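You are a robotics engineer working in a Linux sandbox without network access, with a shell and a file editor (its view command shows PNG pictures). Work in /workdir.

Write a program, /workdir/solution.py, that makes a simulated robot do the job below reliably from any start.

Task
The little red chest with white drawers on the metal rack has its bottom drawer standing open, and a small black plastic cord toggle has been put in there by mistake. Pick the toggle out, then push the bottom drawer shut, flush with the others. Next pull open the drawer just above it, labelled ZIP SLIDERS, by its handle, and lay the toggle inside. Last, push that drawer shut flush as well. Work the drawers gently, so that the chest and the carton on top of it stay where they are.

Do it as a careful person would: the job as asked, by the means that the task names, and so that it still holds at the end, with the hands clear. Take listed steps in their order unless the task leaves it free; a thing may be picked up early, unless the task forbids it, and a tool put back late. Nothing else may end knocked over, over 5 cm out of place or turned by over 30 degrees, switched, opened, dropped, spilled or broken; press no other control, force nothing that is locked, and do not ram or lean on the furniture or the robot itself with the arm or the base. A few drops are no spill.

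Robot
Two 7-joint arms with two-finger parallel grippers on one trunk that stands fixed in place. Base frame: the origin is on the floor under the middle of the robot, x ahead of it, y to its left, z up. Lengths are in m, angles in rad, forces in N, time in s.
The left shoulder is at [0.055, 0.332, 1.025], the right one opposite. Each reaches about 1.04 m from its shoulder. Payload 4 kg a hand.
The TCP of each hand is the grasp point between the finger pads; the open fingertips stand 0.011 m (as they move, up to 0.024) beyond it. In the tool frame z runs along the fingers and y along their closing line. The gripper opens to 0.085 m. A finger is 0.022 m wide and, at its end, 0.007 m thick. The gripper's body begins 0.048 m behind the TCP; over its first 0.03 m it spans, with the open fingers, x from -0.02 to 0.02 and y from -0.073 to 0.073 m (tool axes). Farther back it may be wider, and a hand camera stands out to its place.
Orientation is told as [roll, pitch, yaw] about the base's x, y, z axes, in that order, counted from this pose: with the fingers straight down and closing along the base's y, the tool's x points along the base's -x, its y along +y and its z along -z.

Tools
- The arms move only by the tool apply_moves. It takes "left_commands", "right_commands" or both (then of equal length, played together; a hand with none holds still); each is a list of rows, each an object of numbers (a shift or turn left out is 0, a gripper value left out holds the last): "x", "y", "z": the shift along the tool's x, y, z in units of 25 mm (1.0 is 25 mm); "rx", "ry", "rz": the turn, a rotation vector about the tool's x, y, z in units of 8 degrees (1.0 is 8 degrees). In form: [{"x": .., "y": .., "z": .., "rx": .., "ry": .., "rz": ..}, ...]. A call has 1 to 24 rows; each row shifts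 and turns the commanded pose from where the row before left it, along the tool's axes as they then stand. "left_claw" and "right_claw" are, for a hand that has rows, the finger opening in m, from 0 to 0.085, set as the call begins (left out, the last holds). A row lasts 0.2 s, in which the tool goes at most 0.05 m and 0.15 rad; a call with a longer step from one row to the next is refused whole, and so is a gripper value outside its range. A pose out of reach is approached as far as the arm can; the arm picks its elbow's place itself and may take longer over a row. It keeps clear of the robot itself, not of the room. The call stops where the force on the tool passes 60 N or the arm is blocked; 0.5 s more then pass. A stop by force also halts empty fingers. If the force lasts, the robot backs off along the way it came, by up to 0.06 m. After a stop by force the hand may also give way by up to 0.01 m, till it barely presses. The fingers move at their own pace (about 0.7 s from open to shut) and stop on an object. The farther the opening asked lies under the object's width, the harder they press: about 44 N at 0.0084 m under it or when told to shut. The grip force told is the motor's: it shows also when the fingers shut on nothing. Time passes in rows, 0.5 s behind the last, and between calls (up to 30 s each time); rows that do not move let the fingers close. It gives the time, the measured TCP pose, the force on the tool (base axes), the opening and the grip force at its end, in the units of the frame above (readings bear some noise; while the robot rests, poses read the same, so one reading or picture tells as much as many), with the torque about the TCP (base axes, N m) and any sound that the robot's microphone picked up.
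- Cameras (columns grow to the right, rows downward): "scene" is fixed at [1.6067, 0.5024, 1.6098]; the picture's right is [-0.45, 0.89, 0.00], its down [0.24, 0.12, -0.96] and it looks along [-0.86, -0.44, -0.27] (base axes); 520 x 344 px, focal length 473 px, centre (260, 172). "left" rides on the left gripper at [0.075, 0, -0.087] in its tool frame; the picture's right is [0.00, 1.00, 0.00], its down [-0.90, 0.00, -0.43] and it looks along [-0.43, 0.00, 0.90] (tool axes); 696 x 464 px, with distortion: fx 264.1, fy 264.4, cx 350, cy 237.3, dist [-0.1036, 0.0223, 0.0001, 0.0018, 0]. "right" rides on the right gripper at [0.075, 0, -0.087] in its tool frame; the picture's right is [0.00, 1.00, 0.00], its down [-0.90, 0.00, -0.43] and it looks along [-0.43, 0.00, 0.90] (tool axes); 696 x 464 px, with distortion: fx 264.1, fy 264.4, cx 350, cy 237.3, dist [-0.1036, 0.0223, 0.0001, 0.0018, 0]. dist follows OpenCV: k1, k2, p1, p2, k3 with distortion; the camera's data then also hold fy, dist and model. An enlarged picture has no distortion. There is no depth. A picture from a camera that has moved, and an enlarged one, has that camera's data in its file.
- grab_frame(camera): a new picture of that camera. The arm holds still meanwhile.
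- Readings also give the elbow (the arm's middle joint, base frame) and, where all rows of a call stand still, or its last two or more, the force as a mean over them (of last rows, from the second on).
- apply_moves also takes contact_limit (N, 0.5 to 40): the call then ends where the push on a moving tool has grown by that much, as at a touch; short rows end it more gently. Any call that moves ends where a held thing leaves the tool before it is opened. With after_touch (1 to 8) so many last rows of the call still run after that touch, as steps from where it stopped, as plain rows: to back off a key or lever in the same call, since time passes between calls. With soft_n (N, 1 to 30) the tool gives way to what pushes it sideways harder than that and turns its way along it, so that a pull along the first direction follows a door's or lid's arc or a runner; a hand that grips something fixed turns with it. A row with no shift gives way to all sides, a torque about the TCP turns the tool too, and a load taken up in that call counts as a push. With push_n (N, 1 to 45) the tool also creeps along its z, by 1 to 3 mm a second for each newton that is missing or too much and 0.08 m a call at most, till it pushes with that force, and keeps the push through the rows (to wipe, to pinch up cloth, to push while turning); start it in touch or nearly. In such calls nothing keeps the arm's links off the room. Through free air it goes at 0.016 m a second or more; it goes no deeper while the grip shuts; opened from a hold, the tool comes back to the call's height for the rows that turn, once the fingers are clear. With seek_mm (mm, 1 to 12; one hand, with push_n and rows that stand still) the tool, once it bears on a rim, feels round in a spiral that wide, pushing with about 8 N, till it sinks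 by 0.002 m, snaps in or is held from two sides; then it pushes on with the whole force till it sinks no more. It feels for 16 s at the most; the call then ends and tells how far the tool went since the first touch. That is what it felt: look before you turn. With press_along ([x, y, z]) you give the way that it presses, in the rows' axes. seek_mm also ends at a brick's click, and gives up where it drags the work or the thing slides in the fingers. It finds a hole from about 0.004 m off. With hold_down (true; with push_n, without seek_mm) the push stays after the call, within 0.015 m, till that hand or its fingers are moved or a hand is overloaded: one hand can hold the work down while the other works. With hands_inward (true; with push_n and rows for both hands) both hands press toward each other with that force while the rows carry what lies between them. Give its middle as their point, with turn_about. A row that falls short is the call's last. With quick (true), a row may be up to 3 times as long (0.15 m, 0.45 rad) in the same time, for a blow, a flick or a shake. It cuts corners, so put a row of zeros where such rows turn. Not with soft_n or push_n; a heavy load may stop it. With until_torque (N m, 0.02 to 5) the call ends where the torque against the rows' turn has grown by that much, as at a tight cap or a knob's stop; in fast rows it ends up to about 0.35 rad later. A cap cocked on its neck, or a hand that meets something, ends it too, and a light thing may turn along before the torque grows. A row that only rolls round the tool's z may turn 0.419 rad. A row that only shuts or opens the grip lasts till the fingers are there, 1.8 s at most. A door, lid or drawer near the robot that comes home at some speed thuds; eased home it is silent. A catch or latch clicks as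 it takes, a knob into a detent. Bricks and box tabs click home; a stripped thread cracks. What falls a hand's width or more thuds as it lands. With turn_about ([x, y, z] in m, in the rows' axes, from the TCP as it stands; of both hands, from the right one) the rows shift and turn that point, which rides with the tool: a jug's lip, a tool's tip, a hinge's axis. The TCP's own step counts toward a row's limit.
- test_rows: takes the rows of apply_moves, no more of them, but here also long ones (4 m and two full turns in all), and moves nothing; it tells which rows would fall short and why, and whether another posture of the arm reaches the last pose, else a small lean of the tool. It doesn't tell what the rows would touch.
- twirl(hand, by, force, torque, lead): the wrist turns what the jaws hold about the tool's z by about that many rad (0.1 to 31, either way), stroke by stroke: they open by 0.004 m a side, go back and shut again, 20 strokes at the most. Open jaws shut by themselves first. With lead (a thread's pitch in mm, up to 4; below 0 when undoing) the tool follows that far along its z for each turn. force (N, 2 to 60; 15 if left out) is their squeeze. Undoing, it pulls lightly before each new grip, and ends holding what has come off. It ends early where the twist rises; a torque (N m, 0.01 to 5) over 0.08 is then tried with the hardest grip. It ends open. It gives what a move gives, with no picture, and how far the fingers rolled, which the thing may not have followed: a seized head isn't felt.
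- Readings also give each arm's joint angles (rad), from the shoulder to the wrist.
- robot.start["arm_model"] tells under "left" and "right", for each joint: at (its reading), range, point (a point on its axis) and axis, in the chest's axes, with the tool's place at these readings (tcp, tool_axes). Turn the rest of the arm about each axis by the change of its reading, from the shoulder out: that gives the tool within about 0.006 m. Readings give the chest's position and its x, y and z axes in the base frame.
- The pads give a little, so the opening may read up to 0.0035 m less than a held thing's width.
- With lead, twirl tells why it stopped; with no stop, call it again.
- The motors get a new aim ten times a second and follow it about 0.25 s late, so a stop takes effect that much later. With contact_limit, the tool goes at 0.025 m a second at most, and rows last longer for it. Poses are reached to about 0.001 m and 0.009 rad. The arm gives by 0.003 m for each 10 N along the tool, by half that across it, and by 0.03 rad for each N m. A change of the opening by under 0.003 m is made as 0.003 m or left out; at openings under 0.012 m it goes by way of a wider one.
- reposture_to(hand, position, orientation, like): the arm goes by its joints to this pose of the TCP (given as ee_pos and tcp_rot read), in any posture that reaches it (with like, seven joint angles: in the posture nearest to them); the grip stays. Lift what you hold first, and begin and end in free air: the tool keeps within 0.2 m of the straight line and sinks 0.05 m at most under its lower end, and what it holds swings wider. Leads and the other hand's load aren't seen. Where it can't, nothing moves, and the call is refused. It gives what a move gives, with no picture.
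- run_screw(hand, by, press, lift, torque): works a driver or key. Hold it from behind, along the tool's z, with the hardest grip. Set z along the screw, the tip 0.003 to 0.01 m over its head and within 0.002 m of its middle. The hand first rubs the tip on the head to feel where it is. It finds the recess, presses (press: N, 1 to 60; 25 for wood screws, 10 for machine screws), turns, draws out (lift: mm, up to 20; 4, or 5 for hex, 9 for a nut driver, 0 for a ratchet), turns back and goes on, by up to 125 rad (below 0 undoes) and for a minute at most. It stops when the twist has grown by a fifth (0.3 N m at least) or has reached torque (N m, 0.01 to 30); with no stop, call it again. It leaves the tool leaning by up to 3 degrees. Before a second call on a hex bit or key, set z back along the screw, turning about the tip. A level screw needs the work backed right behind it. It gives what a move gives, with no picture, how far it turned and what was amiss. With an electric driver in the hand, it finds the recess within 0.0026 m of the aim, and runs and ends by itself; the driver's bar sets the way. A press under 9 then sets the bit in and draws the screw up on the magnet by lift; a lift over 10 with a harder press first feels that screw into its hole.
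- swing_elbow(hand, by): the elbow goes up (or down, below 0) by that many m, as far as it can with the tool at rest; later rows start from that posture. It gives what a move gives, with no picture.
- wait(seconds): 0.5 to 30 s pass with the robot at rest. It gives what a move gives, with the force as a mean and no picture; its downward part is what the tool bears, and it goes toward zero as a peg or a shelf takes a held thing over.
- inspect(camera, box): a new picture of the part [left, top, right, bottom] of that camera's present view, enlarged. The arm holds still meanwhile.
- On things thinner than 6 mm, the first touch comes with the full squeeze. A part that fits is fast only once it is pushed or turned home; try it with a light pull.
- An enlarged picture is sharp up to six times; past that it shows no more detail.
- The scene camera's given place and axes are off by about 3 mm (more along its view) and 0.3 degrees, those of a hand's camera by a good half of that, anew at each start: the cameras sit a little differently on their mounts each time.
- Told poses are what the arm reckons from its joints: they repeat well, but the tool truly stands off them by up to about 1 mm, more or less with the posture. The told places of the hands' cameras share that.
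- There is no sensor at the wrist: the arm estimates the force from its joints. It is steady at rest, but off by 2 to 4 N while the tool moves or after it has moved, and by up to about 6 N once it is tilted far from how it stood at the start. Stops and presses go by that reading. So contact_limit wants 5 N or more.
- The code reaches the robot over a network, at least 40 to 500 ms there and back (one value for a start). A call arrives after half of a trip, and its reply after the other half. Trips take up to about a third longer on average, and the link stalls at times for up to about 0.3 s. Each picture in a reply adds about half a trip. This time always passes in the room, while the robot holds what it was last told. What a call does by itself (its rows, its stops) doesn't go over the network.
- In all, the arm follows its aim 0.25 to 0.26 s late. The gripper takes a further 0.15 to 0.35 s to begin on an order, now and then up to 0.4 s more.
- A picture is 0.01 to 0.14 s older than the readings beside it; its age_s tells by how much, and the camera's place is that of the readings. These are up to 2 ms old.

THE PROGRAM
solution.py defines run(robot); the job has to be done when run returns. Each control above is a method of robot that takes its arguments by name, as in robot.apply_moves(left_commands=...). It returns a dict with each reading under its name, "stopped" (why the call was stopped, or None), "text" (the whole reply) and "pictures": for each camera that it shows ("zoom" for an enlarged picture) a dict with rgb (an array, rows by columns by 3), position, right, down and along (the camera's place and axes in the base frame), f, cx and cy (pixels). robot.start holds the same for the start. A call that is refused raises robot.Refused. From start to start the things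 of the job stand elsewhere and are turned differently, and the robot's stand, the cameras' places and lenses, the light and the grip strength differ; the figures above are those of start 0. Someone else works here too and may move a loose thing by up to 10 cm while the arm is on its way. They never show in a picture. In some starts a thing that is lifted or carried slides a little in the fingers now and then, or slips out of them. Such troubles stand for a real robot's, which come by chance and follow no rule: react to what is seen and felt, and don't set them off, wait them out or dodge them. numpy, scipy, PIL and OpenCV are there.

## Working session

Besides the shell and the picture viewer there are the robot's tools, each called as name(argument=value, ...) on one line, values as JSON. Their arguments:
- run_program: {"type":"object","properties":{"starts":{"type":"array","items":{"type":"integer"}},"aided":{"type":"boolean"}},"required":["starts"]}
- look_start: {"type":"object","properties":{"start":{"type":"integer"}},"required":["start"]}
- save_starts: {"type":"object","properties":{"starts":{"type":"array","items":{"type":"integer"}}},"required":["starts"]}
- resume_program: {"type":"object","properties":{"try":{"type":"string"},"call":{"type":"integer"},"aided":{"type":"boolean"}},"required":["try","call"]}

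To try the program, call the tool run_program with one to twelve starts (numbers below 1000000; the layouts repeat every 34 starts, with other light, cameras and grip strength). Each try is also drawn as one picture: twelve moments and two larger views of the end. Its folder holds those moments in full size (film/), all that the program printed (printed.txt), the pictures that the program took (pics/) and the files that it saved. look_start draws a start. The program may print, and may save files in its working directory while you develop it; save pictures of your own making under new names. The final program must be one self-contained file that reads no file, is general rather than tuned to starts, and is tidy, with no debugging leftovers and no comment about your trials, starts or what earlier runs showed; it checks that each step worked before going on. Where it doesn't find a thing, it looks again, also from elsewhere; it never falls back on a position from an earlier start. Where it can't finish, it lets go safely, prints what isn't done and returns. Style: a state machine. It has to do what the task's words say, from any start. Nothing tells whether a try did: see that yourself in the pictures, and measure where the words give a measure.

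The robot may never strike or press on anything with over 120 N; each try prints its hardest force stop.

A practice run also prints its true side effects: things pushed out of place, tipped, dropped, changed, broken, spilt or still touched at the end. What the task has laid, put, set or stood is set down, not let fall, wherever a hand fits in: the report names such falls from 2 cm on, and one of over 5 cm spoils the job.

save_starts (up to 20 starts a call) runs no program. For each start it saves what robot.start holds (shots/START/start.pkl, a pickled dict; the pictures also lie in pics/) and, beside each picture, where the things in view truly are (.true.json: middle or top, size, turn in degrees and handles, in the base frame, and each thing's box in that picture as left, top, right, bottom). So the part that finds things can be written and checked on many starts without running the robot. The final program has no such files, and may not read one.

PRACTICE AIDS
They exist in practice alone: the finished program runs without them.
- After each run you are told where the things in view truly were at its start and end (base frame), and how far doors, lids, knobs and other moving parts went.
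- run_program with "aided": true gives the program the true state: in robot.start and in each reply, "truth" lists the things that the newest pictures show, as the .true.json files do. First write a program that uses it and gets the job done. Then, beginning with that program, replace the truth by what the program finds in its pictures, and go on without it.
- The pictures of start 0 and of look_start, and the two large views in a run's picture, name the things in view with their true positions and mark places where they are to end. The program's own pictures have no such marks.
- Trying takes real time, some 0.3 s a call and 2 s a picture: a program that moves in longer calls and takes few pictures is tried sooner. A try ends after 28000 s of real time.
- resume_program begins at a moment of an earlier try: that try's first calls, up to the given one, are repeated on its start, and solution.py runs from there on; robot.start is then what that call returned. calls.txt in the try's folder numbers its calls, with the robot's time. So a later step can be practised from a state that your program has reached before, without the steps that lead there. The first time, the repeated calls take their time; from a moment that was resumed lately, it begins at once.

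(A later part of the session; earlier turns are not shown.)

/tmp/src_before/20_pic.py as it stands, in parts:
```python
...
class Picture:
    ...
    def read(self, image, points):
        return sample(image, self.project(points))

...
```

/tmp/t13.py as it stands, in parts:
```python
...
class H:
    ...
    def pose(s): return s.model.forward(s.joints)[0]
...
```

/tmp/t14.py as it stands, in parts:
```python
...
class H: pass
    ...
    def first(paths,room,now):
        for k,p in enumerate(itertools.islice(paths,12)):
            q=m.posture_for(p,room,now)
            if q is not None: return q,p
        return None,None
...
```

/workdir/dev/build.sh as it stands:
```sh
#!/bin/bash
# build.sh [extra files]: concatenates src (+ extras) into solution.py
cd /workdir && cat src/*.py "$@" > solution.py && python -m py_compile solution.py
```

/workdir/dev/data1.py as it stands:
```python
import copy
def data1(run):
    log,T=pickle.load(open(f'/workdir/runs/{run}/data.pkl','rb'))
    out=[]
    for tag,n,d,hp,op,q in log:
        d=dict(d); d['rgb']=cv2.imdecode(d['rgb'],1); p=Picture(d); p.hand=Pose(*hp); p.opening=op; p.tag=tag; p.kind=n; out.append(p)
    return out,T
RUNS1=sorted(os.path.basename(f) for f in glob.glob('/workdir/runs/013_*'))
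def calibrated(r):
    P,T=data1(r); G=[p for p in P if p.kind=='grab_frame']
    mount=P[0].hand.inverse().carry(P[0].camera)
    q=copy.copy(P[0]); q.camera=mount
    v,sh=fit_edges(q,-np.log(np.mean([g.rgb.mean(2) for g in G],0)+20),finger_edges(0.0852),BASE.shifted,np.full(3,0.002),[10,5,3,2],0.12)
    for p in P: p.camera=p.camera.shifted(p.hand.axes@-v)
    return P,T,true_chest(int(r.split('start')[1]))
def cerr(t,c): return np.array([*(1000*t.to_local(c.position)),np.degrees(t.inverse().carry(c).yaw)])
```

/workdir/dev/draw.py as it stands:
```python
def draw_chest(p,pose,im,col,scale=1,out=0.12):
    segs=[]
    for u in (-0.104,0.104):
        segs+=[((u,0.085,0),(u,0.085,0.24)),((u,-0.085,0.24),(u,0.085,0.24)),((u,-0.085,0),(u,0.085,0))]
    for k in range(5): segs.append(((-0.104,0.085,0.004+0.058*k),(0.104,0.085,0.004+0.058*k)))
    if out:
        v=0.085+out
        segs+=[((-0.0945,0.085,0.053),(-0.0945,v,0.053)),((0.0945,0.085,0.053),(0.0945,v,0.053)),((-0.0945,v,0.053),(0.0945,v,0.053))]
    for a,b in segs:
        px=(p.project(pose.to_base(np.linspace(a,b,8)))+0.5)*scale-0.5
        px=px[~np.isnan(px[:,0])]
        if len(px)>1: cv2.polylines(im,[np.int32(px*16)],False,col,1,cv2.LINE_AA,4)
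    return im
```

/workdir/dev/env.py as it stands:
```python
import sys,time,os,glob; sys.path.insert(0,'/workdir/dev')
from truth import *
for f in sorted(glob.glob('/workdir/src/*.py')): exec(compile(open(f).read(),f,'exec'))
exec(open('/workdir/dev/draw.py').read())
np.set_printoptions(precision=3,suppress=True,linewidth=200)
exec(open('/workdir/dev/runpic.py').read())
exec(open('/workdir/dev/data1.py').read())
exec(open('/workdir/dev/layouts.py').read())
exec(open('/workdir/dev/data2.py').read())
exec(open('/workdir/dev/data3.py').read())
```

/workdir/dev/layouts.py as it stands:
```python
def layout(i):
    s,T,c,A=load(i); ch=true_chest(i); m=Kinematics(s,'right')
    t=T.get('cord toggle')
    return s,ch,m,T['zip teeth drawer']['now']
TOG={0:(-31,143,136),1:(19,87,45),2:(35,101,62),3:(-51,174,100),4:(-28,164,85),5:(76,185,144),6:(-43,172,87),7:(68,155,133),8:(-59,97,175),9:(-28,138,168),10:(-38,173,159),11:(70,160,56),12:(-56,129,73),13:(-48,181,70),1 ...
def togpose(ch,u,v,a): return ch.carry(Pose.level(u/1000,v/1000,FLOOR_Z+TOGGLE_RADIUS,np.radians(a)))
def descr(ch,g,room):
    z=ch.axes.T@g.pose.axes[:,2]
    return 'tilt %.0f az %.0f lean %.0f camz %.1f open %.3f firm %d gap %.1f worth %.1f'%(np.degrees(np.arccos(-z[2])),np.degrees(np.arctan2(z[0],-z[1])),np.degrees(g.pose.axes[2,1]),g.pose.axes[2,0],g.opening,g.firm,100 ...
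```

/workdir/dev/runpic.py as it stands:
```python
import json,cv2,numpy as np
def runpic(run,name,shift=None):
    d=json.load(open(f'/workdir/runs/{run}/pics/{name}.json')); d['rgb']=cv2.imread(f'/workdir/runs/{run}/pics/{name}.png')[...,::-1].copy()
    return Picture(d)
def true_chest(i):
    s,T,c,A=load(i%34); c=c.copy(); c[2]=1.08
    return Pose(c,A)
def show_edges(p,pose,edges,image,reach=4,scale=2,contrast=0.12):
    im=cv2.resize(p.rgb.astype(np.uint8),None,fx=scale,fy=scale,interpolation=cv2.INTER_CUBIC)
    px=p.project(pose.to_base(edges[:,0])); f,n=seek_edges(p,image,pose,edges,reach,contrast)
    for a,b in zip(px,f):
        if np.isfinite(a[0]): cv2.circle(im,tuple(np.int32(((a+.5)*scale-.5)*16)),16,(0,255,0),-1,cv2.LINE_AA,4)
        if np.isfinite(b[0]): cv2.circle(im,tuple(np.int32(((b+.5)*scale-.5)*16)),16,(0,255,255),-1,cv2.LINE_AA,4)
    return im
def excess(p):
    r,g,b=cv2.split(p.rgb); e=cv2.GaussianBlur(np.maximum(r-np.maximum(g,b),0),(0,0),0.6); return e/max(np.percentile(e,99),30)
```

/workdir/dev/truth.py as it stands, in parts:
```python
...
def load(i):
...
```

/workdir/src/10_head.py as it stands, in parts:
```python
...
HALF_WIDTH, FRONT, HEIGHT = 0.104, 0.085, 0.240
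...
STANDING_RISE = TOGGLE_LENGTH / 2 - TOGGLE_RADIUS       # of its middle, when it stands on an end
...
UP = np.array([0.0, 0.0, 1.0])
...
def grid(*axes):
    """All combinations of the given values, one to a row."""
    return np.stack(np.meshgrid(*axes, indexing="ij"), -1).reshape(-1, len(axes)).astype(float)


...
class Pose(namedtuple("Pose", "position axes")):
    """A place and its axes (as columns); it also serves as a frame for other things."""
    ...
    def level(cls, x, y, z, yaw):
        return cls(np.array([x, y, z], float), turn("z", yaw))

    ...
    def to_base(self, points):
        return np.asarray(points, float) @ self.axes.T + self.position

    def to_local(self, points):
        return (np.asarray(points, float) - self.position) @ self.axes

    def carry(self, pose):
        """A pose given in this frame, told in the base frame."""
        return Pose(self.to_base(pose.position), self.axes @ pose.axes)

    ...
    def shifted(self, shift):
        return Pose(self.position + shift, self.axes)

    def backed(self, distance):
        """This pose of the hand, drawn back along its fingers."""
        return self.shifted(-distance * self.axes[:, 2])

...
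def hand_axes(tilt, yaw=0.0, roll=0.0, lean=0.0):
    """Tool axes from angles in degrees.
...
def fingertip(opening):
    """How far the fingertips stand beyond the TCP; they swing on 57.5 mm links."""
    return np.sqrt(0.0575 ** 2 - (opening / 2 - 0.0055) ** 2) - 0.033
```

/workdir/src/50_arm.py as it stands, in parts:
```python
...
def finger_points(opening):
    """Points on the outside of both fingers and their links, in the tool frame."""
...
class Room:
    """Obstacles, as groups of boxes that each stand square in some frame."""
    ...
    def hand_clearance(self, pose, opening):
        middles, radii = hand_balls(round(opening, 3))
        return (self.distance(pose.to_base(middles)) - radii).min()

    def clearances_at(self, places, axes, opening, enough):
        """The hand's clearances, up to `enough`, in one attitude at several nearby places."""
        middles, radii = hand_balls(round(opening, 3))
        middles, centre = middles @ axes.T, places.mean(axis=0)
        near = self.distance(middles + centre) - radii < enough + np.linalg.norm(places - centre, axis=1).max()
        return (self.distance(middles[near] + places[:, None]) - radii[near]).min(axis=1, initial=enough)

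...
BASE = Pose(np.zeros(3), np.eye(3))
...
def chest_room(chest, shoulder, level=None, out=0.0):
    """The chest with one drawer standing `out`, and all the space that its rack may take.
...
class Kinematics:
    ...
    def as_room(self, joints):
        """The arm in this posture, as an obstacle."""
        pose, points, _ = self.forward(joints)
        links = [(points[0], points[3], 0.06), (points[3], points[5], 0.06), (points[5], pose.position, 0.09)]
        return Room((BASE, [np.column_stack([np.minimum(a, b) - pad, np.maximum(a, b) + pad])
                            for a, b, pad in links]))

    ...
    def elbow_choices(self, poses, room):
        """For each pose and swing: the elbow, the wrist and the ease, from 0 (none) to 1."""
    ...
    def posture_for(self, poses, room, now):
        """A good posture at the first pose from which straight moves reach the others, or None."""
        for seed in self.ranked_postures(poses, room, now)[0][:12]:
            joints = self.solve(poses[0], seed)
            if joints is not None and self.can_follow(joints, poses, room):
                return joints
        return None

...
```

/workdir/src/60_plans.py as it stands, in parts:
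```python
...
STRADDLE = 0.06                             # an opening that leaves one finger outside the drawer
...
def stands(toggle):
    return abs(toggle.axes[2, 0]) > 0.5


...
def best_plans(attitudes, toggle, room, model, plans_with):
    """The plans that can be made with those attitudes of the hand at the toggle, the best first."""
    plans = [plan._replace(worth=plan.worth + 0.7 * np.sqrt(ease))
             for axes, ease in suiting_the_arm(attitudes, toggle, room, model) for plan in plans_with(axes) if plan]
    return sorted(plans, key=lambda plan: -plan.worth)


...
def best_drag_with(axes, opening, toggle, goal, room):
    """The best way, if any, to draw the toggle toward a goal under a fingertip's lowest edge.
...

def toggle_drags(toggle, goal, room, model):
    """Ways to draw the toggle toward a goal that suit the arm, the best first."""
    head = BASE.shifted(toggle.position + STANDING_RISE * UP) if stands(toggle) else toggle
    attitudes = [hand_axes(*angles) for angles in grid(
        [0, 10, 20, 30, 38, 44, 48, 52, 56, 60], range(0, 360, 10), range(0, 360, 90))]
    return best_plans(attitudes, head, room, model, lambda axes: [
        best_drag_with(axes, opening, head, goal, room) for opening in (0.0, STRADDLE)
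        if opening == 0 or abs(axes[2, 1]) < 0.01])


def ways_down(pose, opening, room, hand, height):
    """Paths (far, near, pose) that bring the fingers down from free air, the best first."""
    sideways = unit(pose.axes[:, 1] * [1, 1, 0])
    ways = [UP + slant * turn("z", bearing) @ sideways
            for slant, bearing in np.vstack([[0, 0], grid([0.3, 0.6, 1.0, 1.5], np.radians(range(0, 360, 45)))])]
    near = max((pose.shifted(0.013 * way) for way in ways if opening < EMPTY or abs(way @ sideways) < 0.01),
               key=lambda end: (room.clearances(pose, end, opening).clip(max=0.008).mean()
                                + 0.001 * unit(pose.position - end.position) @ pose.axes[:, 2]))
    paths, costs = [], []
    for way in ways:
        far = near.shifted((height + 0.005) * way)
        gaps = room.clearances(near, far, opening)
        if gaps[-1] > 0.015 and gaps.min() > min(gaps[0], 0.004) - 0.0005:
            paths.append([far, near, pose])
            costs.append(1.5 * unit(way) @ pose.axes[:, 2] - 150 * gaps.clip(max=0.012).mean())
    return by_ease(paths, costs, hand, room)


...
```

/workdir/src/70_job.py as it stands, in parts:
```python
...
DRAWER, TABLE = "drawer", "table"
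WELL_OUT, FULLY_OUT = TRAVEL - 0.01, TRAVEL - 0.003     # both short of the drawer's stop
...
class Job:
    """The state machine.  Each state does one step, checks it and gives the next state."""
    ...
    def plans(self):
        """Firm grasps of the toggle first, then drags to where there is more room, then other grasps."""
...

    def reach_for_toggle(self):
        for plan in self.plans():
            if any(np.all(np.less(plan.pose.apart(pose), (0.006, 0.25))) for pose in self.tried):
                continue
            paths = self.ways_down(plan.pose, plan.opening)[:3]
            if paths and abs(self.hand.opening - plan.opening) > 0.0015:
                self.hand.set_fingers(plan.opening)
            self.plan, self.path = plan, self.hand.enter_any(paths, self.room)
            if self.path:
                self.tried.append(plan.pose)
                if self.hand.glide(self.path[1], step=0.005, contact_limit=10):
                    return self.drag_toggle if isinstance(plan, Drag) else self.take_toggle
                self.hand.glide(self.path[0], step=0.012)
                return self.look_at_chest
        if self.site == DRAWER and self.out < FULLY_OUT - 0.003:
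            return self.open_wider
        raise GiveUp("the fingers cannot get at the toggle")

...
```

```bash
cd /workdir && for d in runs/02[049]_* runs/030_*; do echo -n "$(basename $d) $(tail -1 $d/printed.txt | cut -d' ' -f1) "; grep -E "^  toggle #" $d/log.txt | sed -E 's/^  toggle #[0-9]+ (d|t)[a-z]+ \[([-0-9]+)\.[0-9], ([-0-9]+)\.[0-9]\].*/\1(\2,\3)/' | tr '\n' ' '; echo; done
```

```text
020_start1 cfrDcfrTfrDcfrDcfrTLfSOfrTLfS d(19,-58) d(2,-15) d(-51,-67) d(-43,-65) d(-17,-26) t(-1,-1) t(-0,-3) d(0,-1) 
020_start21 cfrDcfrTfrDcfrTLfSOfrTLfS d(-6,-54) d(-2,-9) d(-22,-57) d(-6,-14) t(1,-1) t(0,-1) d(-0,-2) 
020_start28 cfrDcfrTLfSOO d(-0,-58) d(-0,-11) t(-1,0) 
020_start31 cfrDcfrTLfSOfrTfrTLfS d(-72,-55) d(-47,-16) t(1,2) t(1,2) t(52,-63) d(-0,-4) 
020_start32 cfrDcfrTLfSOfrTfrTLfS d(-38,-49) d(-10,-13) t(0,-1) t(0,-1) t(79,100) d(-0,-0) 
020_start8 cfrDcfrTLfSOfrTL d(-59,-49) d(-23,-18) t(-0,1) t(-1,1) 
024_start28 cfrDcfrDcfrTLfSOfrTLfS d(-0,-58) d(65,-3) d(19,-1) t(-0,0) t(-0,-0) d(-0,-2) 
024_start36 cfrTfrTLfSOfrTLfS d(35,-45) d(55,3) t(0,0) t(0,0) d(0,-1) 
024_start37 cfrTfrTLfSOfrTLfS d(-51,27) d(3,-31) t(-1,-0) t(-1,-0) d(-3,0) 
024_start40 cfrTfrTLf d(-44,30) d(21,19) 
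024_start41 cfrTLfSOfrTLfS d(68,9) t(-0,2) t(-0,0) d(1,-14) 
024_start43 cfrTLfSOfrTLf d(-28,-8) t(-1,2) t(-1,1) 
024_start44 cfrTLfSOfrTLfS d(-38,27) t(1,2) t(1,2) d(0,-14) 
024_start45 cfrDcfrTLfSOfrTLfS d(70,14) d(25,3) t(-2,1) t(-3,1) d(1,-13) 
024_start46 cfrTLfSOfrTLfS d(-56,-16) t(-0,-2) t(-1,-0) d(-1,-15) 
024_start47 cfrTLfSOfrTfrTLfS d(-48,36) t(-0,0) t(-0,0) t(-32,74) d(0,-1) 
024_start48 cfrTLfSOfrTLfS d(-15,-16) t(2,-0) t(1,-0) d(1,-2) 
024_start8 cfrDcfr d(-59,-49) d(16,-66) 
029_start0 cfrTLfSOfrTfrTLfS d(-30,-2) t(-1,-0) t(-1,-0) t(-74,19) d(-0,-14) 
029_start15 cfSOf t(103,173) 
029_start16 cfrDcfrTLfSOfrTLfS d(-29,41) d(-49,-20) t(-0,0) t(-0,0) d(0,-2) 
029_start17 cfrTLfSOfrTLfS d(-50,6) t(0,0) t(0,0) d(1,-2) 
029_start18 cfrDcfrTLfSOfrTLfS d(-68,1) d(-22,2) t(0,-1) t(0,-1) d(-1,-0) 
029_start19 cfrTLfS d(72,50) t(219,-44) 
029_start20 cfrTLfSOfrTLfS d(35,-10) t(-1,0) t(-1,0) d(-0,-2) 
029_start22 cfrTLfSOfrTLfS d(68,19) t(0,-0) t(0,-0) d(1,0) 
029_start4 cfrTLfSOfrTLfS d(-28,18) t(-0,-0) t(-0,-0) d(1,-0) 
029_start40 cfrTLfSOfrTLfS d(-44,27) t(0,1) t(0,1) d(-0,-1) 
029_start43 cfrTLfSOfrTLfS d(-28,-8) t(-1,1) t(-1,0) d(-1,-1) 
029_start8 cfrDcfrTLfSOfrTLfS d(-59,-49) d(-24,-19) t(-0,2) t(-0,1) d(-0,-26) 
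030_start15 cfrDcfrTLfSOfrTfrTLfS d(76,-7) d(31,-1) t(4,3) t(3,3) t(30,59) d(3,-23) 
030_start19 cfrDcfrDcfrTLfSOfrTLfS d(72,50) d(29,36) d(-0,1) t(-0,-0) t(-0,-0) d(-0,-0) 
030_start24 cfrTLfSOfrTfrTLfS d(32,-6) t(0,-0) t(0,-1) t(17,5) d(1,-1) 
030_start25 cfrDcfrTLfSOfrTLfS d(-67,41) d(-29,16) t(-0,-0) t(0,-0) d(1,-1) 
030_start26 cfrDcfrTLfSOfrTLfS d(-51,43) d(-16,14) t(-0,-1) t(-0,-1) d(-1,-0) 
030_start27 cfrTLfSOfrTfrTLfS d(-71,7) t(-4,-0) t(-4,-0) t(-20,52) d(3,-14) 
030_start29 cfrDcfrTLfSOfrTfrTLfS d(82,11) d(36,6) t(1,0) t(1,1) t(-66,60) d(-1,-0) 
030_start30 cfrTLfSOfrTLfS d(47,-48) t(-0,0) t(-0,0) d(0,-0) 
030_start33 cfrTLfSOfrTLfS d(-35,1) t(0,-0) t(0,-0) d(-0,-3) 
030_start53 cfrDcfrTLfSOfrTLfS d(72,51) d(34,24) t(-1,1) t(-1,-0) d(0,-2) 
```

```bash
cd /workdir && ls dev; ls runs/025_start43 runs/023_start28; head -3 runs/025_start43/calls.txt; head -20 runs/025_start43/printed.txt | cut -c1-200; cat runs/024_start8/log.txt | grep -v "from \[" | cut -c1-200
```

```text
base.py
build.sh
collect1.py
data1.py
data2.py
data3.py
debug.py
draw.py
env.py
ex1.py
ex2.py
ex3.py
ex4.py
ex5.py
ex6.py
ex7.py
exlib.py
kin.py
layouts.py
mont.py
ortho.py
runpic.py
t_scene.py
truth.py
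view.py
runs/023_start28:
calls.txt
data.pkl
film
film.png
log.txt
pics
printed.txt
solution.py

runs/025_start43:
calls.txt
film
film.png
pics
printed.txt
solution.py
1 2.7 s reposture_to
2 5.2 s reposture_to
3 7.7 s reposture_to
start t 253.9 z 0.913 w 22.0 (array([ 4. , -0.2, 20.6]), -111.0, 1) None
waited t 263.4 z 0.912 w 22.0 (array([ 4.4, -0.1, 20.6]), -111.0, 1) None
step0 t 265.2 z 0.932 w 22.0 (array([ 4.3,  0.4, 20.2]), -105.0, 1) None
step1 t 266.9 z 0.952 w 22.0 (array([ 4.2,  0.2, 20.1]), -100.0, 0) None
step2 t 268.9 z 0.973 w 22.0 (array([ 4. , -0.5, 20.3]), -94.0, 0) None
step3 t 270.7 z 0.992 w 22.0 (array([ 3.4, -0.4, 20.4]), -88.0, 0) None
step4 t 272.5 z 1.012 w 22.0 (array([ 3.7, -0.1, 19.4]), -82.0, 0) None
step5 t 274.3 z 1.032 w 22.0 (array([ 4.9, -0.3, 20.7]), -76.0, 0) None
step6 t 276.8 z 1.053 w 22.0 (array([ 3.6, -0.2, 21. ]), -71.0, 0) None
step7 t 279.7 z 1.060 w 22.0 (array([ 3.4,  0.2, 21. ]), -69.0, 0) None
find_table #0 t=0
make_room #0 t=0
find_chest #3 t=7
  search 3.53 err [-4.8, -1.3, 0.0] yaw 2.20
  chest share 0.79 err [-1.1, -0.0, 1.6] yaw -0.27
look_at_chest #9 t=15
  chest share 0.98 err [-0.7, 0.2, 0.6] yaw -0.27
  out 118.4 expected 128.0 true 0.12 
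find_toggle #12 t=18
  rim err [-1.0, 0.9, -1.1] yaw -0.33
  toggle #16 drawer [-59.3, -49.3] 175 err [-1.3, -0.8, -1.1] -0 tilt 0
reach_for_toggle #16 t=22
  plan tilt 38 az 5 xz -0.6 yz -0.0 open 0.000 gap 5.8 stroke [34.6, 28.7] eye [4.2, 0.8, -0.9]
drag_toggle #23 t=44
  pressed to [-0.8, -0.2, -4.7] F [1.4 0.9 1.5] #30
  drive 45.0 F [1.4 0.4 0.7]
look_at_chest #34 t=61
    repost#36 1.9s off 0.09
  chest share 0.97 err [-1.0, 0.0, 0.6] yaw -0.33
  out 118.3 expected 118.4 true 0.12 
find_toggle #43 t=76
  rim err [-0.9, 1.3, -0.8] yaw -0.32
  toggle #47 drawer [16.4, -66.4] 175 err [-1.5, -1.0, -0.8] -1 tilt 0
reach_for_toggle #47 t=81
```

```bash
cd /workdir && tail -30 runs/025_start43/solution.py | cut -c1-220; grep -n "^4[5-9] \|^5[0-2] " runs/024_start8/calls.txt; sed -n 124,130p runs/030_start15/calls.txt
```

```text
                with contextlib.suppress(GiveUp, self.hand.robot.Refused):
                    self.set_down()


def run(robot):
    job = Job(robot)
    state, visits = job.find_table, Counter()
    try:
        while state is not None:
            visits[state.__name__] += 1
            if visits[state.__name__] > 20:
                raise GiveUp(f"no headway in the step {state.__name__}")
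            state = state()
        print("Done: the toggle lies in the ZIP SLIDERS drawer, and both drawers are shut.")
    except (GiveUp, robot.Refused) as reason:
        job.let_go()
        print(f"Stopped: {reason}. Not done: {'; '.join(job.to_do)}.")


def run(robot):
    np.set_printoptions(precision=1,suppress=True,linewidth=200)
    a=Arm.__new__(Arm); a.robot=robot; a.side='right'; a.reading=robot.start
    def show(tag):
        r=robot.grab_frame(camera='right')
        t=[t for t in r.get('truth') or [] if t['name']=='cord toggle']
        print(tag,'t %.1f'%a.reading['t'],'z %.3f'%a.pose.position[2],'w %.1f'%(1000*a.opening),t and (1000*a.pose.to_local(t[0]['centre']),t[0]['yaw'],t[0]['tilt']),a.reading.get('stopped'))
    show('start')
    a.reading=robot.wait(seconds=8); show('waited')
    for k in range(8):
        a.glide(Pose(a.pose.position+(0.01,-0.01,0.02),turn('z',0.1)@a.pose.axes)); show('step%d'%k)
45:45 80.8 s apply_moves
46:46 80.9 s grab_frame
47:47 81.1 s inspect
124 258.9 s apply_moves
125 260.2 s apply_moves
126 262.2 s apply_moves
127 264.2 s apply_moves
128 266.3 s apply_moves
129 268.6 s reposture_to
130 271.1 s reposture_to
```

```bash
cd /workdir && cat > dev/resume.py <<'EOF'

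# ======== resume (practice only)
import pickle as _pk2
_init=Job.__init__
def _resume_init(self,robot):
    self._now=robot.start; robot.start=_pk2.load(open('/workdir/shots/%d/start.pkl'%RESUME['start'],'rb')); _init(self,robot)
def _resume_room(self):
    self.hand.reading=self.idle.reading=self._now
    self.hand.model.body+=self.idle.model.as_room(self.idle.joints)
    x,y,yaw=RESUME['chest']; self.chest=Pose.level(x,y,1.08,yaw)
    self.level,self.out,self.site=RESUME['level'],RESUME['out'],RESUME['site']
    self.table=self.table.shifted(0.005*UP*(self.level>0))
    return getattr(self,RESUME['state'])
Job.__init__=_resume_init; Job.make_room=_resume_room
EOF
cat > dev/mkresume.sh <<'EOF'
#!/bin/bash
# mkresume.sh start state level out site
cd /workdir && python - "$@" > /tmp/resume_cfg.py <<'PY'
exec(open('/workdir/dev/env.py').read())
i=int(sys.argv[1]); c=true_chest(i)
print('RESUME=',dict(start=i,state=sys.argv[2],level=int(sys.argv[3]),out=float(sys.argv[4]),site=sys.argv[5],chest=(float(c.position[0]),float(c.position[1]),float(c.yaw))))
PY
cat /tmp/resume_cfg.py; dev/build.sh dev/debug.py /tmp/resume_cfg.py dev/resume.py
EOF
chmod +x dev/mkresume.sh; dev/mkresume.sh 8 look_at_chest 0 0.12 drawer
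```

```text
RESUME= {'start': 8, 'state': 'look_at_chest', 'level': 0, 'out': 0.12, 'site': 'drawer', 'chest': (0.709, -0.53, -0.0)}
```

resume_program(try="024_start8", call=45, aided=true)

```text
start 8: the program ran to its end; ended at 129 s after 32 calls; force stops 0; side effects: none; picture: runs/031_start8/film.png
truly, at the start (base frame, m): cord toggle middle [0.65, -0.433, 1.099], turned -95.0 degrees; zip teeth drawer middle [0.709, -0.404, 1.102], slid to 0.12 (shut 0.0, open 0.128); zip sliders drawer middle [0.709, -0.524, 1.16], slid to 0.0 (shut 0.0, open 0.128); cut bundle middle [0.23, -0.505, 1.125], turned -95.0 degrees; cut bundle middle [0.23, -0.505, 1.095], turned -90.0 degrees; pattern block middle [0.41, -0.595, 1.19], turned -180.0 degrees
truly, at the end (base frame, m): cord toggle middle [0.726, -0.442, 1.099], turned -95.0 degrees; zip teeth drawer middle [0.709, -0.396, 1.102], slid to 0.1273 (shut 0.0, open 0.128); zip sliders drawer middle [0.709, -0.524, 1.16], slid to 0.0 (shut 0.0, open 0.128); zip ends drawer middle [0.709, -0.524, 1.218], slid to 0.0 (shut 0.0, open 0.128); zip pullers drawer middle [0.709, -0.524, 1.276], slid to 0.0 (shut 0.0, open 0.128); little chest middle [0.709, -0.53, 1.2], turned 180.0 degrees; sealed carton middle [0.699, -0.53, 1.37], turned 180.0 degrees; pattern block middle [0.41, -0.595, 1.19], turned -180.0 degrees
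truly, parts that move: zip teeth drawer slides from 0 (shut) to 128 (open) mm: 120 at the start, 120 to 127.3 on the way, 127.3 at the end; zip sliders drawer slides from 0 (shut) to 128 (open) mm: 0 at the start, 0 to 0 on the way, 0 at the end; zip pullers drawer slides from 0 (shut) to 128 (open) mm: 0 at the start, 0 to 0 on the way, 0 at the end; zip ends drawer slides from 0 (shut) to 128 (open) mm: 0 at the start, 0 to 0 on the way, 0 at the end
Stopped: the fingers cannot get at the toggle. Not done: take the toggle out; shut the bottom drawer; open the ZIP SLIDERS drawer; lay the toggle in it; shut the ZIP SLIDERS drawer.
cfrWfr cpu 7 REFUSED#12 reposture_to it found no way there; nothing moved
```

```bash
cd /workdir && cat runs/031_start8/log.txt | cut -c1-420; cat /tmp/t20.py; cat dev/layouts.py
```

```text
find_table #0 t=0
make_room #0 t=0
look_at_chest #0 t=81
  chest share 0.96 err [-0.6, -0.5, 0.7] yaw -0.00
  out 119.1 expected 120.0 true 0.12 
find_toggle #3 t=83
  rim err [-0.7, 0.5, -1.0] yaw -0.26
  toggle #7 drawer [16.5, -66.1] 175 err [-1.2, -1.1, -1.0] -0 tilt 0
reach_for_toggle #7 t=87
  plan tilt 56 az 5 xz -0.0 yz 0.8 open 0.000 gap 2.3 stroke [0.8, 8.0] eye [4.1, 0.8, -0.8]
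open_wider #7 t=87
    REFUSED#12 reposture_to it found no way there; nothing moved
{'hand': 'right', 'position': [0.9207624883891077, -0.0478956106602465, 1.2906738042439319], 'like': [-2.4270627585812723, -0.9826640809078808, -2.4310179965394507, 0.8082269917988676, -1.4610827820969101, -0.43558549913806344, -0.5448648569356265], 'orientation': [-1.7737824485800449, 0.11538245865909924, 1.429060888952007]} [-2.45  -0.925 -2.327  0.749 -1.183  0.398 -0.635]
    repost#16 2.3s off 0.08
      from [-2.36 -1.08 -2.42  0.88 -1.95 -1.02 -0.4 ] like [-2.36 -1.12 -2.55  0.92 -2.11 -1.52 -0.34] got [-2.33 -1.13 -2.47  0.92 -2.18 -1.5  -0.31]
  shut to 6.1
    short#19 [0.2, -3.1, -0.1] 0.002 [-2.35 -1.09 -2.45  1.05 -2.15 -1.4  -0.38]
  drive 5.9 F [ 6.1 -1.7  3.8]
  chest share 0.99 err [-0.6, -1.4, -0.6] yaw -0.26
  out 126.1 expected 125.4 true 0.1273 
find_toggle #27 t=124
  rim err [-0.6, 0.6, -1.2] yaw -0.37
  toggle none #31 at [-21.0, -89.9, 6.0] true [17.6, -60.6, 7.2]
  toggle #32 drawer [16.4, -62.4] 175 err [-1.2, -1.8, -1.2] -0 tilt 0
reach_for_toggle #32 t=128
# plan chains for each layout's own toggle
exec(open('/workdir/dev/env.py').read())
class H: pass
for i in range(34):
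    s,ch,m,out=layout(i); out-=0.0013; h=H(); h.model=m; h.joints=np.array([-2.4,-0.6,-2.1,0.9,0,1.7,-1.0])
    room=chest_room(ch,m.shoulder,0,out); tg=togpose(ch,*TOG[i]); line='%2d %s'%(i,TOG[i])
    def ok(L):
        for k,g in enumerate(L[:25]):
            for path in ways_down(g.pose,g.opening,room,h,0.05)[:3]:
                if m.posture_for(path,room,h.joints) is not None: return k,g
        return len(L),None
    for k in range(5):
        n,g=ok([g for g in toggle_grasps(tg,room,m) if g.firm])
        if g: line+=' | %d pinch %.1f'%(n,1000*room.hand_clearance(g.pose,g.opening)); break
        n,d=ok(toggle_drags(tg,ch.to_base((0,0.145,0.019)),room,m))
        if not d: line+=' | NO DRAG %d'%n; break
        line+=' | %d drag gap %.1f %s'%(n,1000*room.hand_clearance(d.pose,0),(1000*d.stroke@ch.axes).round()[:2])
        tg=tg.shifted(d.stroke)
    print(line,flush=True)
def layout(i):
    s,T,c,A=load(i); ch=true_chest(i); m=Kinematics(s,'right')
    t=T.get('cord toggle')
    return s,ch,m,T['zip teeth drawer']['now']
TOG={0:(-31,143,136),1:(19,87,45),2:(35,101,62),3:(-51,174,100),4:(-28,164,85),5:(76,185,144),6:(-43,172,87),7:(68,155,133),8:(-59,97,175),9:(-28,138,168),10:(-38,173,159),11:(70,160,56),12:(-56,129,73),13:(-48,181,70),14:(-16,130,107),15:(76,138,152),16:(-29,187,1),17:(-50,152,68),18:(-68,147,124),19:(74,195,179),20:(36,136,38),21:(-7,92,24),22:(70,166,10),23:(-68,125,173),24:(33,139,37),25:(-67,187,28),26:(-51,190,127),27:(-71,153,37),28:(0,88,27),29:(82,157,87),30:(47,98,123),31:(-72,91,106),32:(-38,96,38),33:(-35,148,44)}
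def togpose(ch,u,v,a): return ch.carry(Pose.level(u/1000,v/1000,FLOOR_Z+TOGGLE_RADIUS,np.radians(a)))
def descr(ch,g,room):
    z=ch.axes.T@g.pose.axes[:,2]
    return 'tilt %.0f az %.0f lean %.0f camz %.1f open %.3f firm %d gap %.1f worth %.1f'%(np.degrees(np.arccos(-z[2])),np.degrees(np.arctan2(z[0],-z[1])),np.degrees(g.pose.axes[2,1]),g.pose.axes[2,0],g.opening,g.firm,1000*room.hand_clearance(g.pose,g.opening),g.worth)
```

```bash
cd /workdir && cat > /tmp/t25.py <<'EOF'
exec(open('/workdir/dev/env.py').read())
class H: pass
i=8; s,ch,m,out=layout(i); out=0.1261; h=H(); h.model=m; h.joints=np.array([-2.4,-0.6,-2.1,0.9,0,1.7,-1.0])
room=chest_room(ch,m.shoulder,0,out)
print(m.upper_arm,m.forearm,m.hand_length)
for T in [(16,85.7,175),(16,88,175),(16,91,175)]:
    tg=togpose(ch,*T); D=toggle_drags(tg,ch.to_base((0,0.148,0.019)),room,m); print(T,len(D))
    for d in D[:10]:
        z=ch.axes.T@d.pose.axes[:,2]; W=ways_down(d.pose,d.opening,room,h,0.05)
        print('   tilt %.0f az %.0f xz %.1f yz %.1f open %.2f gap %.1f'%(np.degrees(np.arccos(-z[2])),np.degrees(np.arctan2(z[0],-z[1])),*d.pose.axes[2,:2],d.opening,1000*room.hand_clearance(d.pose,d.opening)),(1000*d.stroke@ch.axes).round()[:2],'w %.1f'%d.worth,len(W),[m.posture_for(p,room,h.joints) is not None for p in W[:3]], 'ease %.2f'%m.elbow_choices([d.pose],room)[2].max())
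EOF
python /tmp/t25.py
```

```text
0.4207308046720611 0.3144631933947119 0.3095010985440925
(16, 85.7, 175) 3
   tilt 56 az 35 xz 0.8 yz 0.0 open 0.00 gap 2.3 [-2.  8.] w 3.2 2 [True, True] ease 1.00
   tilt 52 az 5 xz 0.0 yz -0.8 open 0.00 gap 2.1 [1. 8.] w 1.9 0 [] ease 0.00
   tilt 52 az 5 xz -0.0 yz 0.8 open 0.00 gap 2.1 [1. 8.] w 1.9 0 [] ease 0.00
(16, 88, 175) 5
   tilt 52 az 5 xz 0.8 yz 0.0 open 0.00 gap 3.0 [-12.  43.] w 6.3 0 [] ease 0.10
   tilt 56 az 35 xz 0.8 yz 0.0 open 0.00 gap 3.0 [-5.  7.] w 4.0 2 [True, True] ease 1.00
   tilt 56 az 45 xz 0.8 yz 0.0 open 0.00 gap 3.0 [-2.  8.] w 3.8 4 [True, True, True] ease 1.00
   tilt 52 az 5 xz 0.0 yz -0.8 open 0.00 gap 2.1 [1. 8.] w 1.9 0 [] ease 0.00
   tilt 52 az 5 xz -0.0 yz 0.8 open 0.00 gap 2.1 [1. 8.] w 1.9 0 [] ease 0.00
(16, 91, 175) 6
   tilt 52 az 15 xz 0.8 yz 0.0 open 0.00 gap 3.9 [-12.  43.] w 6.8 3 [True, True, True] ease 1.00
   tilt 52 az 5 xz 0.8 yz 0.0 open 0.00 gap 4.9 [-12.  43.] w 6.4 1 [True] ease 0.21
   tilt 56 az 35 xz 0.8 yz 0.0 open 0.00 gap 4.1 [-7.  5.] w 4.7 2 [True, True] ease 1.00
   tilt 56 az 45 xz 0.8 yz 0.0 open 0.00 gap 3.5 [1. 8.] w 4.4 4 [True, True, True] ease 1.00
   tilt 52 az 5 xz 0.0 yz -0.8 open 0.00 gap 2.1 [3. 7.] w 1.8 0 [] ease 0.00
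   tilt 52 az 5 xz -0.0 yz 0.8 open 0.00 gap 2.1 [3. 7.] w 1.8 0 [] ease 0.00
```

```bash
cd /workdir && cat > /tmp/t26.py <<'EOF'
exec(open('/workdir/dev/env.py').read())
i=int(sys.argv[1]); s,ch,m,out=layout(i); out=0.1265
room=chest_room(ch,m.shoulder,0,out)
A=grid(range(40,79,3),range(-70,71,7),range(-180,180,15))
vs=np.arange(0.050,0.096,0.002)
for u in (-0.016,0.0,0.016,0.04):
    tg=ch.carry(Pose.level(u,0.075,0.019,0))
    best={}
    axs=[hand_axes(*a) for a in A]
    poses=[tg.carry(Pose(np.zeros(3),ax)).backed(0.03) for ax in axs]
    ease=m.elbow_choices(poses,room)[2].max(axis=1)
    R=[]
    for a,ax,e in zip(A,axs,ease):
        if e<=0: continue
        for op in (0.0,0.02):
            P=finger_points(op); P=P[P[:,2]>fingertip(op)-0.0005]@ax.T
            low=P[P[:,2]<P[:,2].min()+0.0005].mean(axis=0)
            if (finger_points(op)@ax[2]).min()<low[2]-0.006: continue
            places=ch.to_base(grid([u],vs,[0.025])-low)
            if room.hand_clearance(Pose(places[-6],ch.axes@ax),op)<0.0: continue
            g=room.clearances_at(places,ch.axes@ax,op,0.004)
            ok=g>0.002
            if ok.any(): R.append((vs[ok.argmax()],*a,op))
    R.sort()
    print('u',u,'ALL',[(round(1000*r[0]),*map(int,r[1:4]),r[4]) for r in R[:6]])
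    print('   roll0',[(round(1000*r[0]),*map(int,r[1:4]),r[4]) for r in R if r[3]%90==0 and r[4]==0][:3],'tilt<=61',[(round(1000*r[0]),*map(int,r[1:4]),r[4]) for r in R if r[3]%90==0 and r[4]==0 and r[1]<=61][:2],flush=True)
EOF
(python /tmp/t26.py 8 > /tmp/o0.txt 2>&1 & python /tmp/t26.py 0 > /tmp/o1.txt 2>&1; wait); cat /tmp/o0.txt /tmp/o1.txt
```

```text
u -0.016 ALL [(82, 55, 7, 0, 0.02), (82, 55, 14, 0, 0.0), (82, 55, 21, 0, 0.0), (82, 58, -21, -15, 0.0), (82, 58, 21, 15, 0.0), (82, 58, 28, 15, 0.02)]
   roll0 [(82, 55, 14, 0, 0.0), (82, 55, 21, 0, 0.0), (84, 52, 14, 0, 0.0)] tilt<=61 [(82, 55, 14, 0, 0.0), (82, 55, 21, 0, 0.0)]
u 0.0 ALL [(82, 58, 21, 15, 0.0), (82, 58, 28, 0, 0.0), (82, 58, 28, 15, 0.02), (82, 58, 35, 15, 0.02), (84, 55, -14, -15, 0.0), (84, 55, -14, 0, 0.0)]
   roll0 [(82, 58, 28, 0, 0.0), (84, 55, -14, 0, 0.0), (84, 55, -7, 0, 0.0)] tilt<=61 [(82, 58, 28, 0, 0.0), (84, 55, -14, 0, 0.0)]
u 0.016 ALL [(82, 55, -14, 0, 0.0), (82, 55, -7, 0, 0.02), (82, 58, 21, 15, 0.0), (84, 52, -14, 0, 0.0), (84, 55, -14, 0, 0.02), (84, 55, -7, 0, 0.0)]
   roll0 [(82, 55, -14, 0, 0.0), (84, 52, -14, 0, 0.0), (84, 55, -7, 0, 0.0)] tilt<=61 [(82, 55, -14, 0, 0.0), (84, 52, -14, 0, 0.0)]
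u 0.04 ALL [(74, 58, 0, -90, 0.0), (74, 58, 0, 90, 0.0), (76, 58, -7, -90, 0.0), (76, 58, -7, 90, 0.0), (76, 58, 7, -90, 0.0), (76, 58, 7, 90, 0.0)]
   roll0 [(74, 58, 0, -90, 0.0), (74, 58, 0, 90, 0.0), (76, 58, -7, -90, 0.0)] tilt<=61 [(74, 58, 0, -90, 0.0), (74, 58, 0, 90, 0.0)]
```

```bash
cd /workdir && cat > /tmp/t26.py <<'EOF'
exec(open('/workdir/dev/env.py').read())
i=int(sys.argv[1]); s,ch,m,out=layout(i); out=0.1265
room=chest_room(ch,m.shoulder,0,out)+Room((ch,[((-0.094,0.094),(0.04,0.2115),(0.008,0.011))]))
A=grid(range(35,79,4),range(-90,91,10),range(-180,180,15))
vs=np.arange(0.050,0.086,0.002)
for u in eval(sys.argv[2]):
    tg=ch.carry(Pose.level(u,0.075,0.019,0))
    axs=[hand_axes(*a) for a in A]
    ease=np.concatenate([m.elbow_choices([tg.carry(Pose(np.zeros(3),ax)).backed(0.03) for ax in axs[k:k+300]],room)[2].max(axis=1) for k in range(0,len(axs),300)])
    R=[]
    for a,ax,e in zip(A,axs,ease):
        if e<=0: continue
        for op in (0.0,0.02,0.04,0.06,0.085):
          for side in ((1,) if op==0 else (-1,1)):
            P=grid([-0.011,0.011],side*np.array([op/2 if op else -0.007,op/2+0.007]),[fingertip(op)])@ax.T
            low=P[P[:,2]<P[:,2].min()+0.0005].mean(axis=0)
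            places=ch.to_base(grid([u],vs,[0.025])-low)
            if room.hand_clearance(Pose(places[-2],ch.axes@ax),op)<-0.002: continue
            g=room.clearances_at(places,ch.axes@ax,op,0.004)
            ok=g>0.002
            if ok.any(): R.append((vs[ok.argmax()],*a,op,side))
    R.sort()
    print(i,'u',u,'ALL',[(round(1000*r[0]),*map(int,r[1:4]),*r[4:]) for r in R[:8]])
    print('   shut',[(round(1000*r[0]),*map(int,r[1:4]),r[4]) for r in R if r[4]==0][:3],flush=True)
EOF
(timeout 560 python /tmp/t26.py 0 "(0,0.016,0.04,0.07)" > /tmp/o0.txt 2>&1 & timeout 560 python /tmp/t26.py 0 "(-0.016,-0.04,-0.07)" > /tmp/o1.txt 2>&1; wait); cat /tmp/o0.txt /tmp/o1.txt
```

```text
0 u 0 ALL [(78, 67, 40, 30, 0.085, 1), (80, 63, 40, 30, 0.06, 1), (82, 55, 0, 0, 0.04, -1), (82, 55, 0, 0, 0.04, 1), (82, 55, 30, 0, 0.04, 1), (82, 59, 30, 0, 0.0, 1), (82, 59, 30, 15, 0.0, 1), (82, 59, 30, 15, 0.02, 1)]
   shut [(82, 59, 30, 0, 0.0), (82, 59, 30, 15, 0.0), (84, 55, -10, 0, 0.0)]
0 u 0.016 ALL [(80, 55, -10, 0, 0.0, 1), (80, 55, -10, 0, 0.02, -1), (80, 55, -10, 0, 0.04, -1), (82, 55, 0, 0, 0.02, 1), (82, 55, 0, 0, 0.04, -1), (82, 55, 0, 0, 0.06, -1), (82, 59, 20, 15, 0.085, 1), (82, 59, 30, 15, 0.04, 1)]
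   shut [(80, 55, -10, 0, 0.0), (84, 55, 0, 0, 0.0), (84, 55, 10, 0, 0.0)]
0 u 0.04 ALL [(70, 63, 0, -90, 0.0, 1), (70, 63, 0, 90, 0.0, 1), (72, 63, -10, -90, 0.0, 1), (72, 63, -10, 90, 0.0, 1), (72, 63, 10, -90, 0.0, 1), (74, 59, 0, -90, 0.0, 1), (74, 59, 0, 90, 0.0, 1), (74, 63, 20, -90, 0.0, 1)]
   shut [(70, 63, 0, -90, 0.0), (70, 63, 0, 90, 0.0), (72, 63, -10, -90, 0.0)]
0 u 0.07 ALL [(70, 63, 0, -90, 0.0, 1), (70, 63, 0, 90, 0.0, 1), (72, 63, 10, -90, 0.0, 1), (74, 59, 0, -90, 0.0, 1), (74, 59, 0, 90, 0.0, 1), (74, 63, 20, -90, 0.0, 1), (76, 59, 10, -90, 0.0, 1), (76, 59, 10, 90, 0.0, 1)]
   shut [(70, 63, 0, -90, 0.0), (70, 63, 0, 90, 0.0), (72, 63, 10, -90, 0.0)]
0 u -0.016 ALL [(78, 67, 40, 30, 0.085, 1), (80, 55, 10, 0, 0.0, 1), (80, 55, 10, 0, 0.02, 1), (80, 55, 10, 0, 0.04, 1), (80, 55, 20, 0, 0.02, 1), (80, 55, 20, 0, 0.04, 1), (80, 59, 30, 15, 0.02, 1), (80, 59, 30, 15, 0.04, 1)]
   shut [(80, 55, 10, 0, 0.0), (82, 55, 20, 0, 0.0), (82, 63, 20, -90, 0.0)]
0 u -0.04 ALL [(70, 63, 0, -90, 0.0, 1), (70, 63, 0, 90, 0.0, 1), (72, 63, -10, 90, 0.0, 1), (72, 63, 10, -90, 0.0, 1), (72, 63, 10, 90, 0.0, 1), (74, 59, 0, -90, 0.0, 1), (74, 59, 0, 90, 0.0, 1), (74, 63, -20, 90, 0.0, 1)]
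   shut [(70, 63, 0, -90, 0.0), (70, 63, 0, 90, 0.0), (72, 63, -10, 90, 0.0)]
0 u -0.07 ALL [(70, 63, 0, -90, 0.0, 1), (70, 63, 0, 90, 0.0, 1), (72, 63, -10, 90, 0.0, 1), (74, 59, 0, -90, 0.0, 1), (74, 59, 0, 90, 0.0, 1), (74, 63, -20, 90, 0.0, 1), (76, 59, -10, -90, 0.0, 1), (76, 59, -10, 90, 0.0, 1)]
   shut [(70, 63, 0, -90, 0.0), (70, 63, 0, 90, 0.0), (72, 63, -10, 90, 0.0)]
```

```bash
cd /workdir && python - <<'EOF'
p='src/60_plans.py'; s=open(p).read()
old=s[s.index('def toggle_drags('):s.index('def ways_down(')]
new='''def toggle_drags(toggle, goal, room, model):
    """Ways to draw the toggle toward a goal that suit the arm, the best first."""
    head = BASE.shifted(toggle.position + STANDING_RISE * UP) if stands(toggle) else toggle
    rolls = range(0, 360, 90)
    attitudes = [hand_axes(*angles) for angles in (*grid([0, 10, 20, 30, 38, 44, 48], range(0, 360, 10), rolls),
                                                   *grid([51, 53, 55, 57, 60, 63], range(0, 360, 6), rolls))]
    return best_plans(attitudes, head, room, model, lambda axes: [
        best_drag_with(axes, opening, head, goal, room) for opening in (0.0, STRADDLE)
        if opening == 0 or abs(axes[2, 1]) < 0.01])


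'''
s=s.replace(old,new)
open(p,'w').write(s)
EOF
cat > /tmp/t27.py <<'EOF'
exec(open('/workdir/dev/env.py').read())
class H: pass
i=int(sys.argv[1]); s,ch,m,out=layout(i); out=0.126; h=H(); h.model=m; h.joints=np.array([-2.4,-0.6,-2.1,0.9,0,1.7,-1.0])
room=chest_room(ch,m.shoulder,0,out)
def ok(L):
    for k,g in enumerate(L[:40]):
        for path in ways_down(g.pose,g.opening,room,h,0.05)[:3]:
            if m.posture_for(path,room,h.joints) is not None: return k,g
    return len(L),None
for T in eval(sys.argv[2]):
    tg=togpose(ch,*T); line='%2d %s'%(i,T); t0=time.time()
    for k in range(6):
        u,v,_=ch.to_local(tg.position)
        if v>0.1: line+=' | free'; break
        for goal in ((0,0.148),(np.copysign(0.06,u),v+0.004),(-np.copysign(0.06,u),v+0.004)):
            n,d=ok(toggle_drags(tg,ch.to_base((*goal,0.019)),room,m))
            if d: break
            line+=' NO%d'%n
        if not d: line+=' STUCK'; break
        z=ch.axes.T@d.pose.axes[:,2]
        line+=' | o%d g%.1f t%.0f az%.0f y%.1f %s'%(1000*d.opening,1000*room.hand_clearance(d.pose,d.opening),np.degrees(np.arccos(-z[2])),np.degrees(np.arctan2(z[0],-z[1])),d.pose.axes[2,1],(1000*d.stroke@ch.axes).round()[:2])
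        tg=tg.shifted(d.stroke)
    print(line,'%.0fs'%(time.time()-t0),flush=True)
EOF
C="[(16,85.7,175),(0,85,0),(0,83,0),(-16,82,0),(0,80,45),(0,77,90),(25,80,0),(35,76,0),(50,73,0),(-60,71,0),(-50,66,90),(75,72,30),(-80,72,90)]"; (timeout 570 python /tmp/t27.py 8 "$C" > /tmp/o0.txt 2>&1 & timeout 570 python /tmp/t27.py 0 "$C" > /tmp/o1.txt 2>&1; wait); cat /tmp/o0.txt /tmp/o1.txt
```

```text
 8 (16, 85.7, 175) | o0 g2.9 t57 az37 y0.0 [-5.  7.] | o0 g4.5 t51 az7 y0.0 [-9. 44.] | free 10s
 8 (0, 85, 0) | o0 g4.3 t55 az36 y0.0 [0. 8.] | o0 g5.4 t51 az6 y0.0 [ 0. 45.] | free 16s
 8 (0, 83, 0) | o0 g2.4 t57 az36 y0.0 [0. 8.] | o0 g4.3 t51 az6 y0.0 [ 0. 45.] | free 15s
 8 (-16, 82, 0) | o0 g4.3 t60 az24 y-0.9 [-1.  8.] | o0 g5.1 t51 az36 y0.0 [13. 43.] | free 20s
 8 (0, 80, 45) | o0 g3.2 t57 az39 y0.0 [-3.  8.] | o0 g5.0 t51 az9 y0.0 [ 2. 45.] | free 11s
 8 (0, 77, 90) | o0 g3.3 t57 az36 y0.0 [5. 6.] | o0 g4.4 t51 az6 y0.0 [-4. 45.] | free 9s
 8 (25, 80, 0) | o0 g4.5 t57 az18 y-0.8 [-0.  8.] | o0 g4.8 t53 az24 y-0.8 [2. 8.] | o0 g4.6 t51 az12 y0.0 [-21.  40.] | free 22s
 8 (35, 76, 0) | o0 g4.5 t63 az30 y0.9 [-1.  8.] | o0 g6.3 t57 az24 y-0.8 [-1.  8.] | o0 g7.4 t55 az36 y-0.8 [-1.  8.] | o0 g5.5 t51 az12 y0.0 [-25.  38.] | free 32s
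 8 (50, 73, 0) | o0 g3.4 t63 az18 y0.9 [-15.   4.] | o0 g4.5 t60 az24 y-0.9 [-1.  8.] | o0 g5.3 t51 az30 y-0.8 [-8. 14.] | o0 g5.5 t51 az12 y0.0 [-21.  40.] | free 27s
 8 (-60, 71, 0) | o0 g2.9 t63 az0 y-0.9 [27.  6.] | o0 g4.5 t63 az24 y-0.9 [6. 6.] | o0 g4.8 t60 az24 y-0.9 [3. 7.] | o0 g5.4 t51 az30 y0.0 [17. 42.] | free 27s
 8 (-50, 66, 90) | o0 g3.9 t63 az-0 y-0.9 [15.  5.] | o0 g5.0 t60 az24 y-0.9 [3. 7.] | o0 g4.1 t51 az6 y0.0 [19. 41.] | free 19s
 8 (75, 72, 30) NO1 NO1 NO1 STUCK 7s
 8 (-80, 72, 90) | o0 g4.7 t60 az-6 y-0.9 [28.  2.] | o0 g5.5 t57 az-0 y-0.8 [13.  9.] | o0 g5.7 t48 az10 y0.0 [23. 39.] | free 21s
 0 (16, 85.7, 175) | o0 g3.7 t53 az-5 y0.0 [-15.   4.] | o0 g3.9 t51 az1 y0.0 [-0. 45.] | free 21s
 0 (0, 85, 0) | o0 g4.3 t55 az36 y0.0 [0. 8.] | o0 g5.4 t51 az6 y0.0 [ 0. 45.] | free 19s
 0 (0, 83, 0) | o0 g2.4 t57 az36 y0.0 [0. 8.] | o0 g4.6 t51 az0 y0.0 [ 0. 45.] | free 16s
 0 (-16, 82, 0) | o0 g4.3 t60 az24 y-0.9 [-1.  8.] | o0 g5.1 t51 az36 y0.0 [13. 43.] | free 21s
 0 (0, 80, 45) | o0 g2.9 t53 az-3 y0.0 [7. 4.] | o0 g3.7 t51 az-3 y0.0 [-5. 45.] | free 11s
 0 (0, 77, 90) | o0 g2.5 t53 az-0 y0.0 [3. 8.] | o0 g5.7 t51 az-0 y0.0 [-2. 45.] | free 13s
 0 (25, 80, 0) | o0 g4.5 t57 az12 y-0.8 [-0.  8.] | o0 g4.8 t51 az-6 y0.0 [-17.  42.] | free 20s
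 0 (35, 76, 0) | o0 g4.5 t63 az30 y0.9 [-1.  8.] | o0 g6.3 t57 az24 y-0.8 [-1.  8.] | o0 g6.5 t51 az-6 y0.0 [-23.  39.] | free 32s
 0 (50, 73, 0) | o0 g3.4 t63 az18 y0.9 [-15.   4.] | o0 g4.5 t60 az24 y-0.9 [-1.  8.] | o0 g3.5 t51 az-6 y0.0 [-21.  40.] | free 24s
 0 (-60, 71, 0) | o0 g2.9 t63 az0 y-0.9 [27.  6.] | o0 g4.5 t63 az24 y-0.9 [6. 6.] | o0 g4.8 t60 az24 y-0.9 [3. 7.] | o0 g5.4 t51 az30 y0.0 [17. 42.] | free 31s
 0 (-50, 66, 90) | o0 g3.9 t63 az-0 y-0.9 [15.  5.] | o0 g5.0 t60 az24 y-0.9 [3. 7.] | o0 g4.1 t51 az6 y0.0 [19. 41.] | free 25s
 0 (75, 72, 30) | o0 g2.0 t57 az-0 y-0.8 [-41.  19.] | o0 g6.7 t51 az-6 y0.0 [-23.  38.] | free 16s
 0 (-80, 72, 90) | o0 g4.7 t60 az-6 y-0.9 [28.  2.] | o0 g5.5 t57 az-0 y-0.8 [13.  9.] | o0 g5.7 t48 az10 y0.0 [23. 39.] | free 25s
```

```bash
cd /workdir && python - <<'EOF'
p='src/70_job.py'; s=open(p).read()
s=s.replace('''    def reach_for_toggle(self):
        for plan in self.plans():
''','''    def reach_for_toggle(self):
        opens_wider = self.site == DRAWER and self.out < FULLY_OUT - 0.003
        if opens_wider and self.chest.to_local(self.toggle.position)[1] < FRONT:
            return self.open_wider
        for plan in self.plans():
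''')
s=s.replace('''        if self.site == DRAWER and self.out < FULLY_OUT - 0.003:
            return self.open_wider
        raise''','''        if opens_wider:
            return self.open_wider
        raise''')
open(p,'w').write(s)
EOF
dev/mkresume.sh 8 look_at_chest 0 0.12 drawer
```

```text
RESUME= {'start': 8, 'state': 'look_at_chest', 'level': 0, 'out': 0.12, 'site': 'drawer', 'chest': (0.709, -0.53, -0.0)}
```

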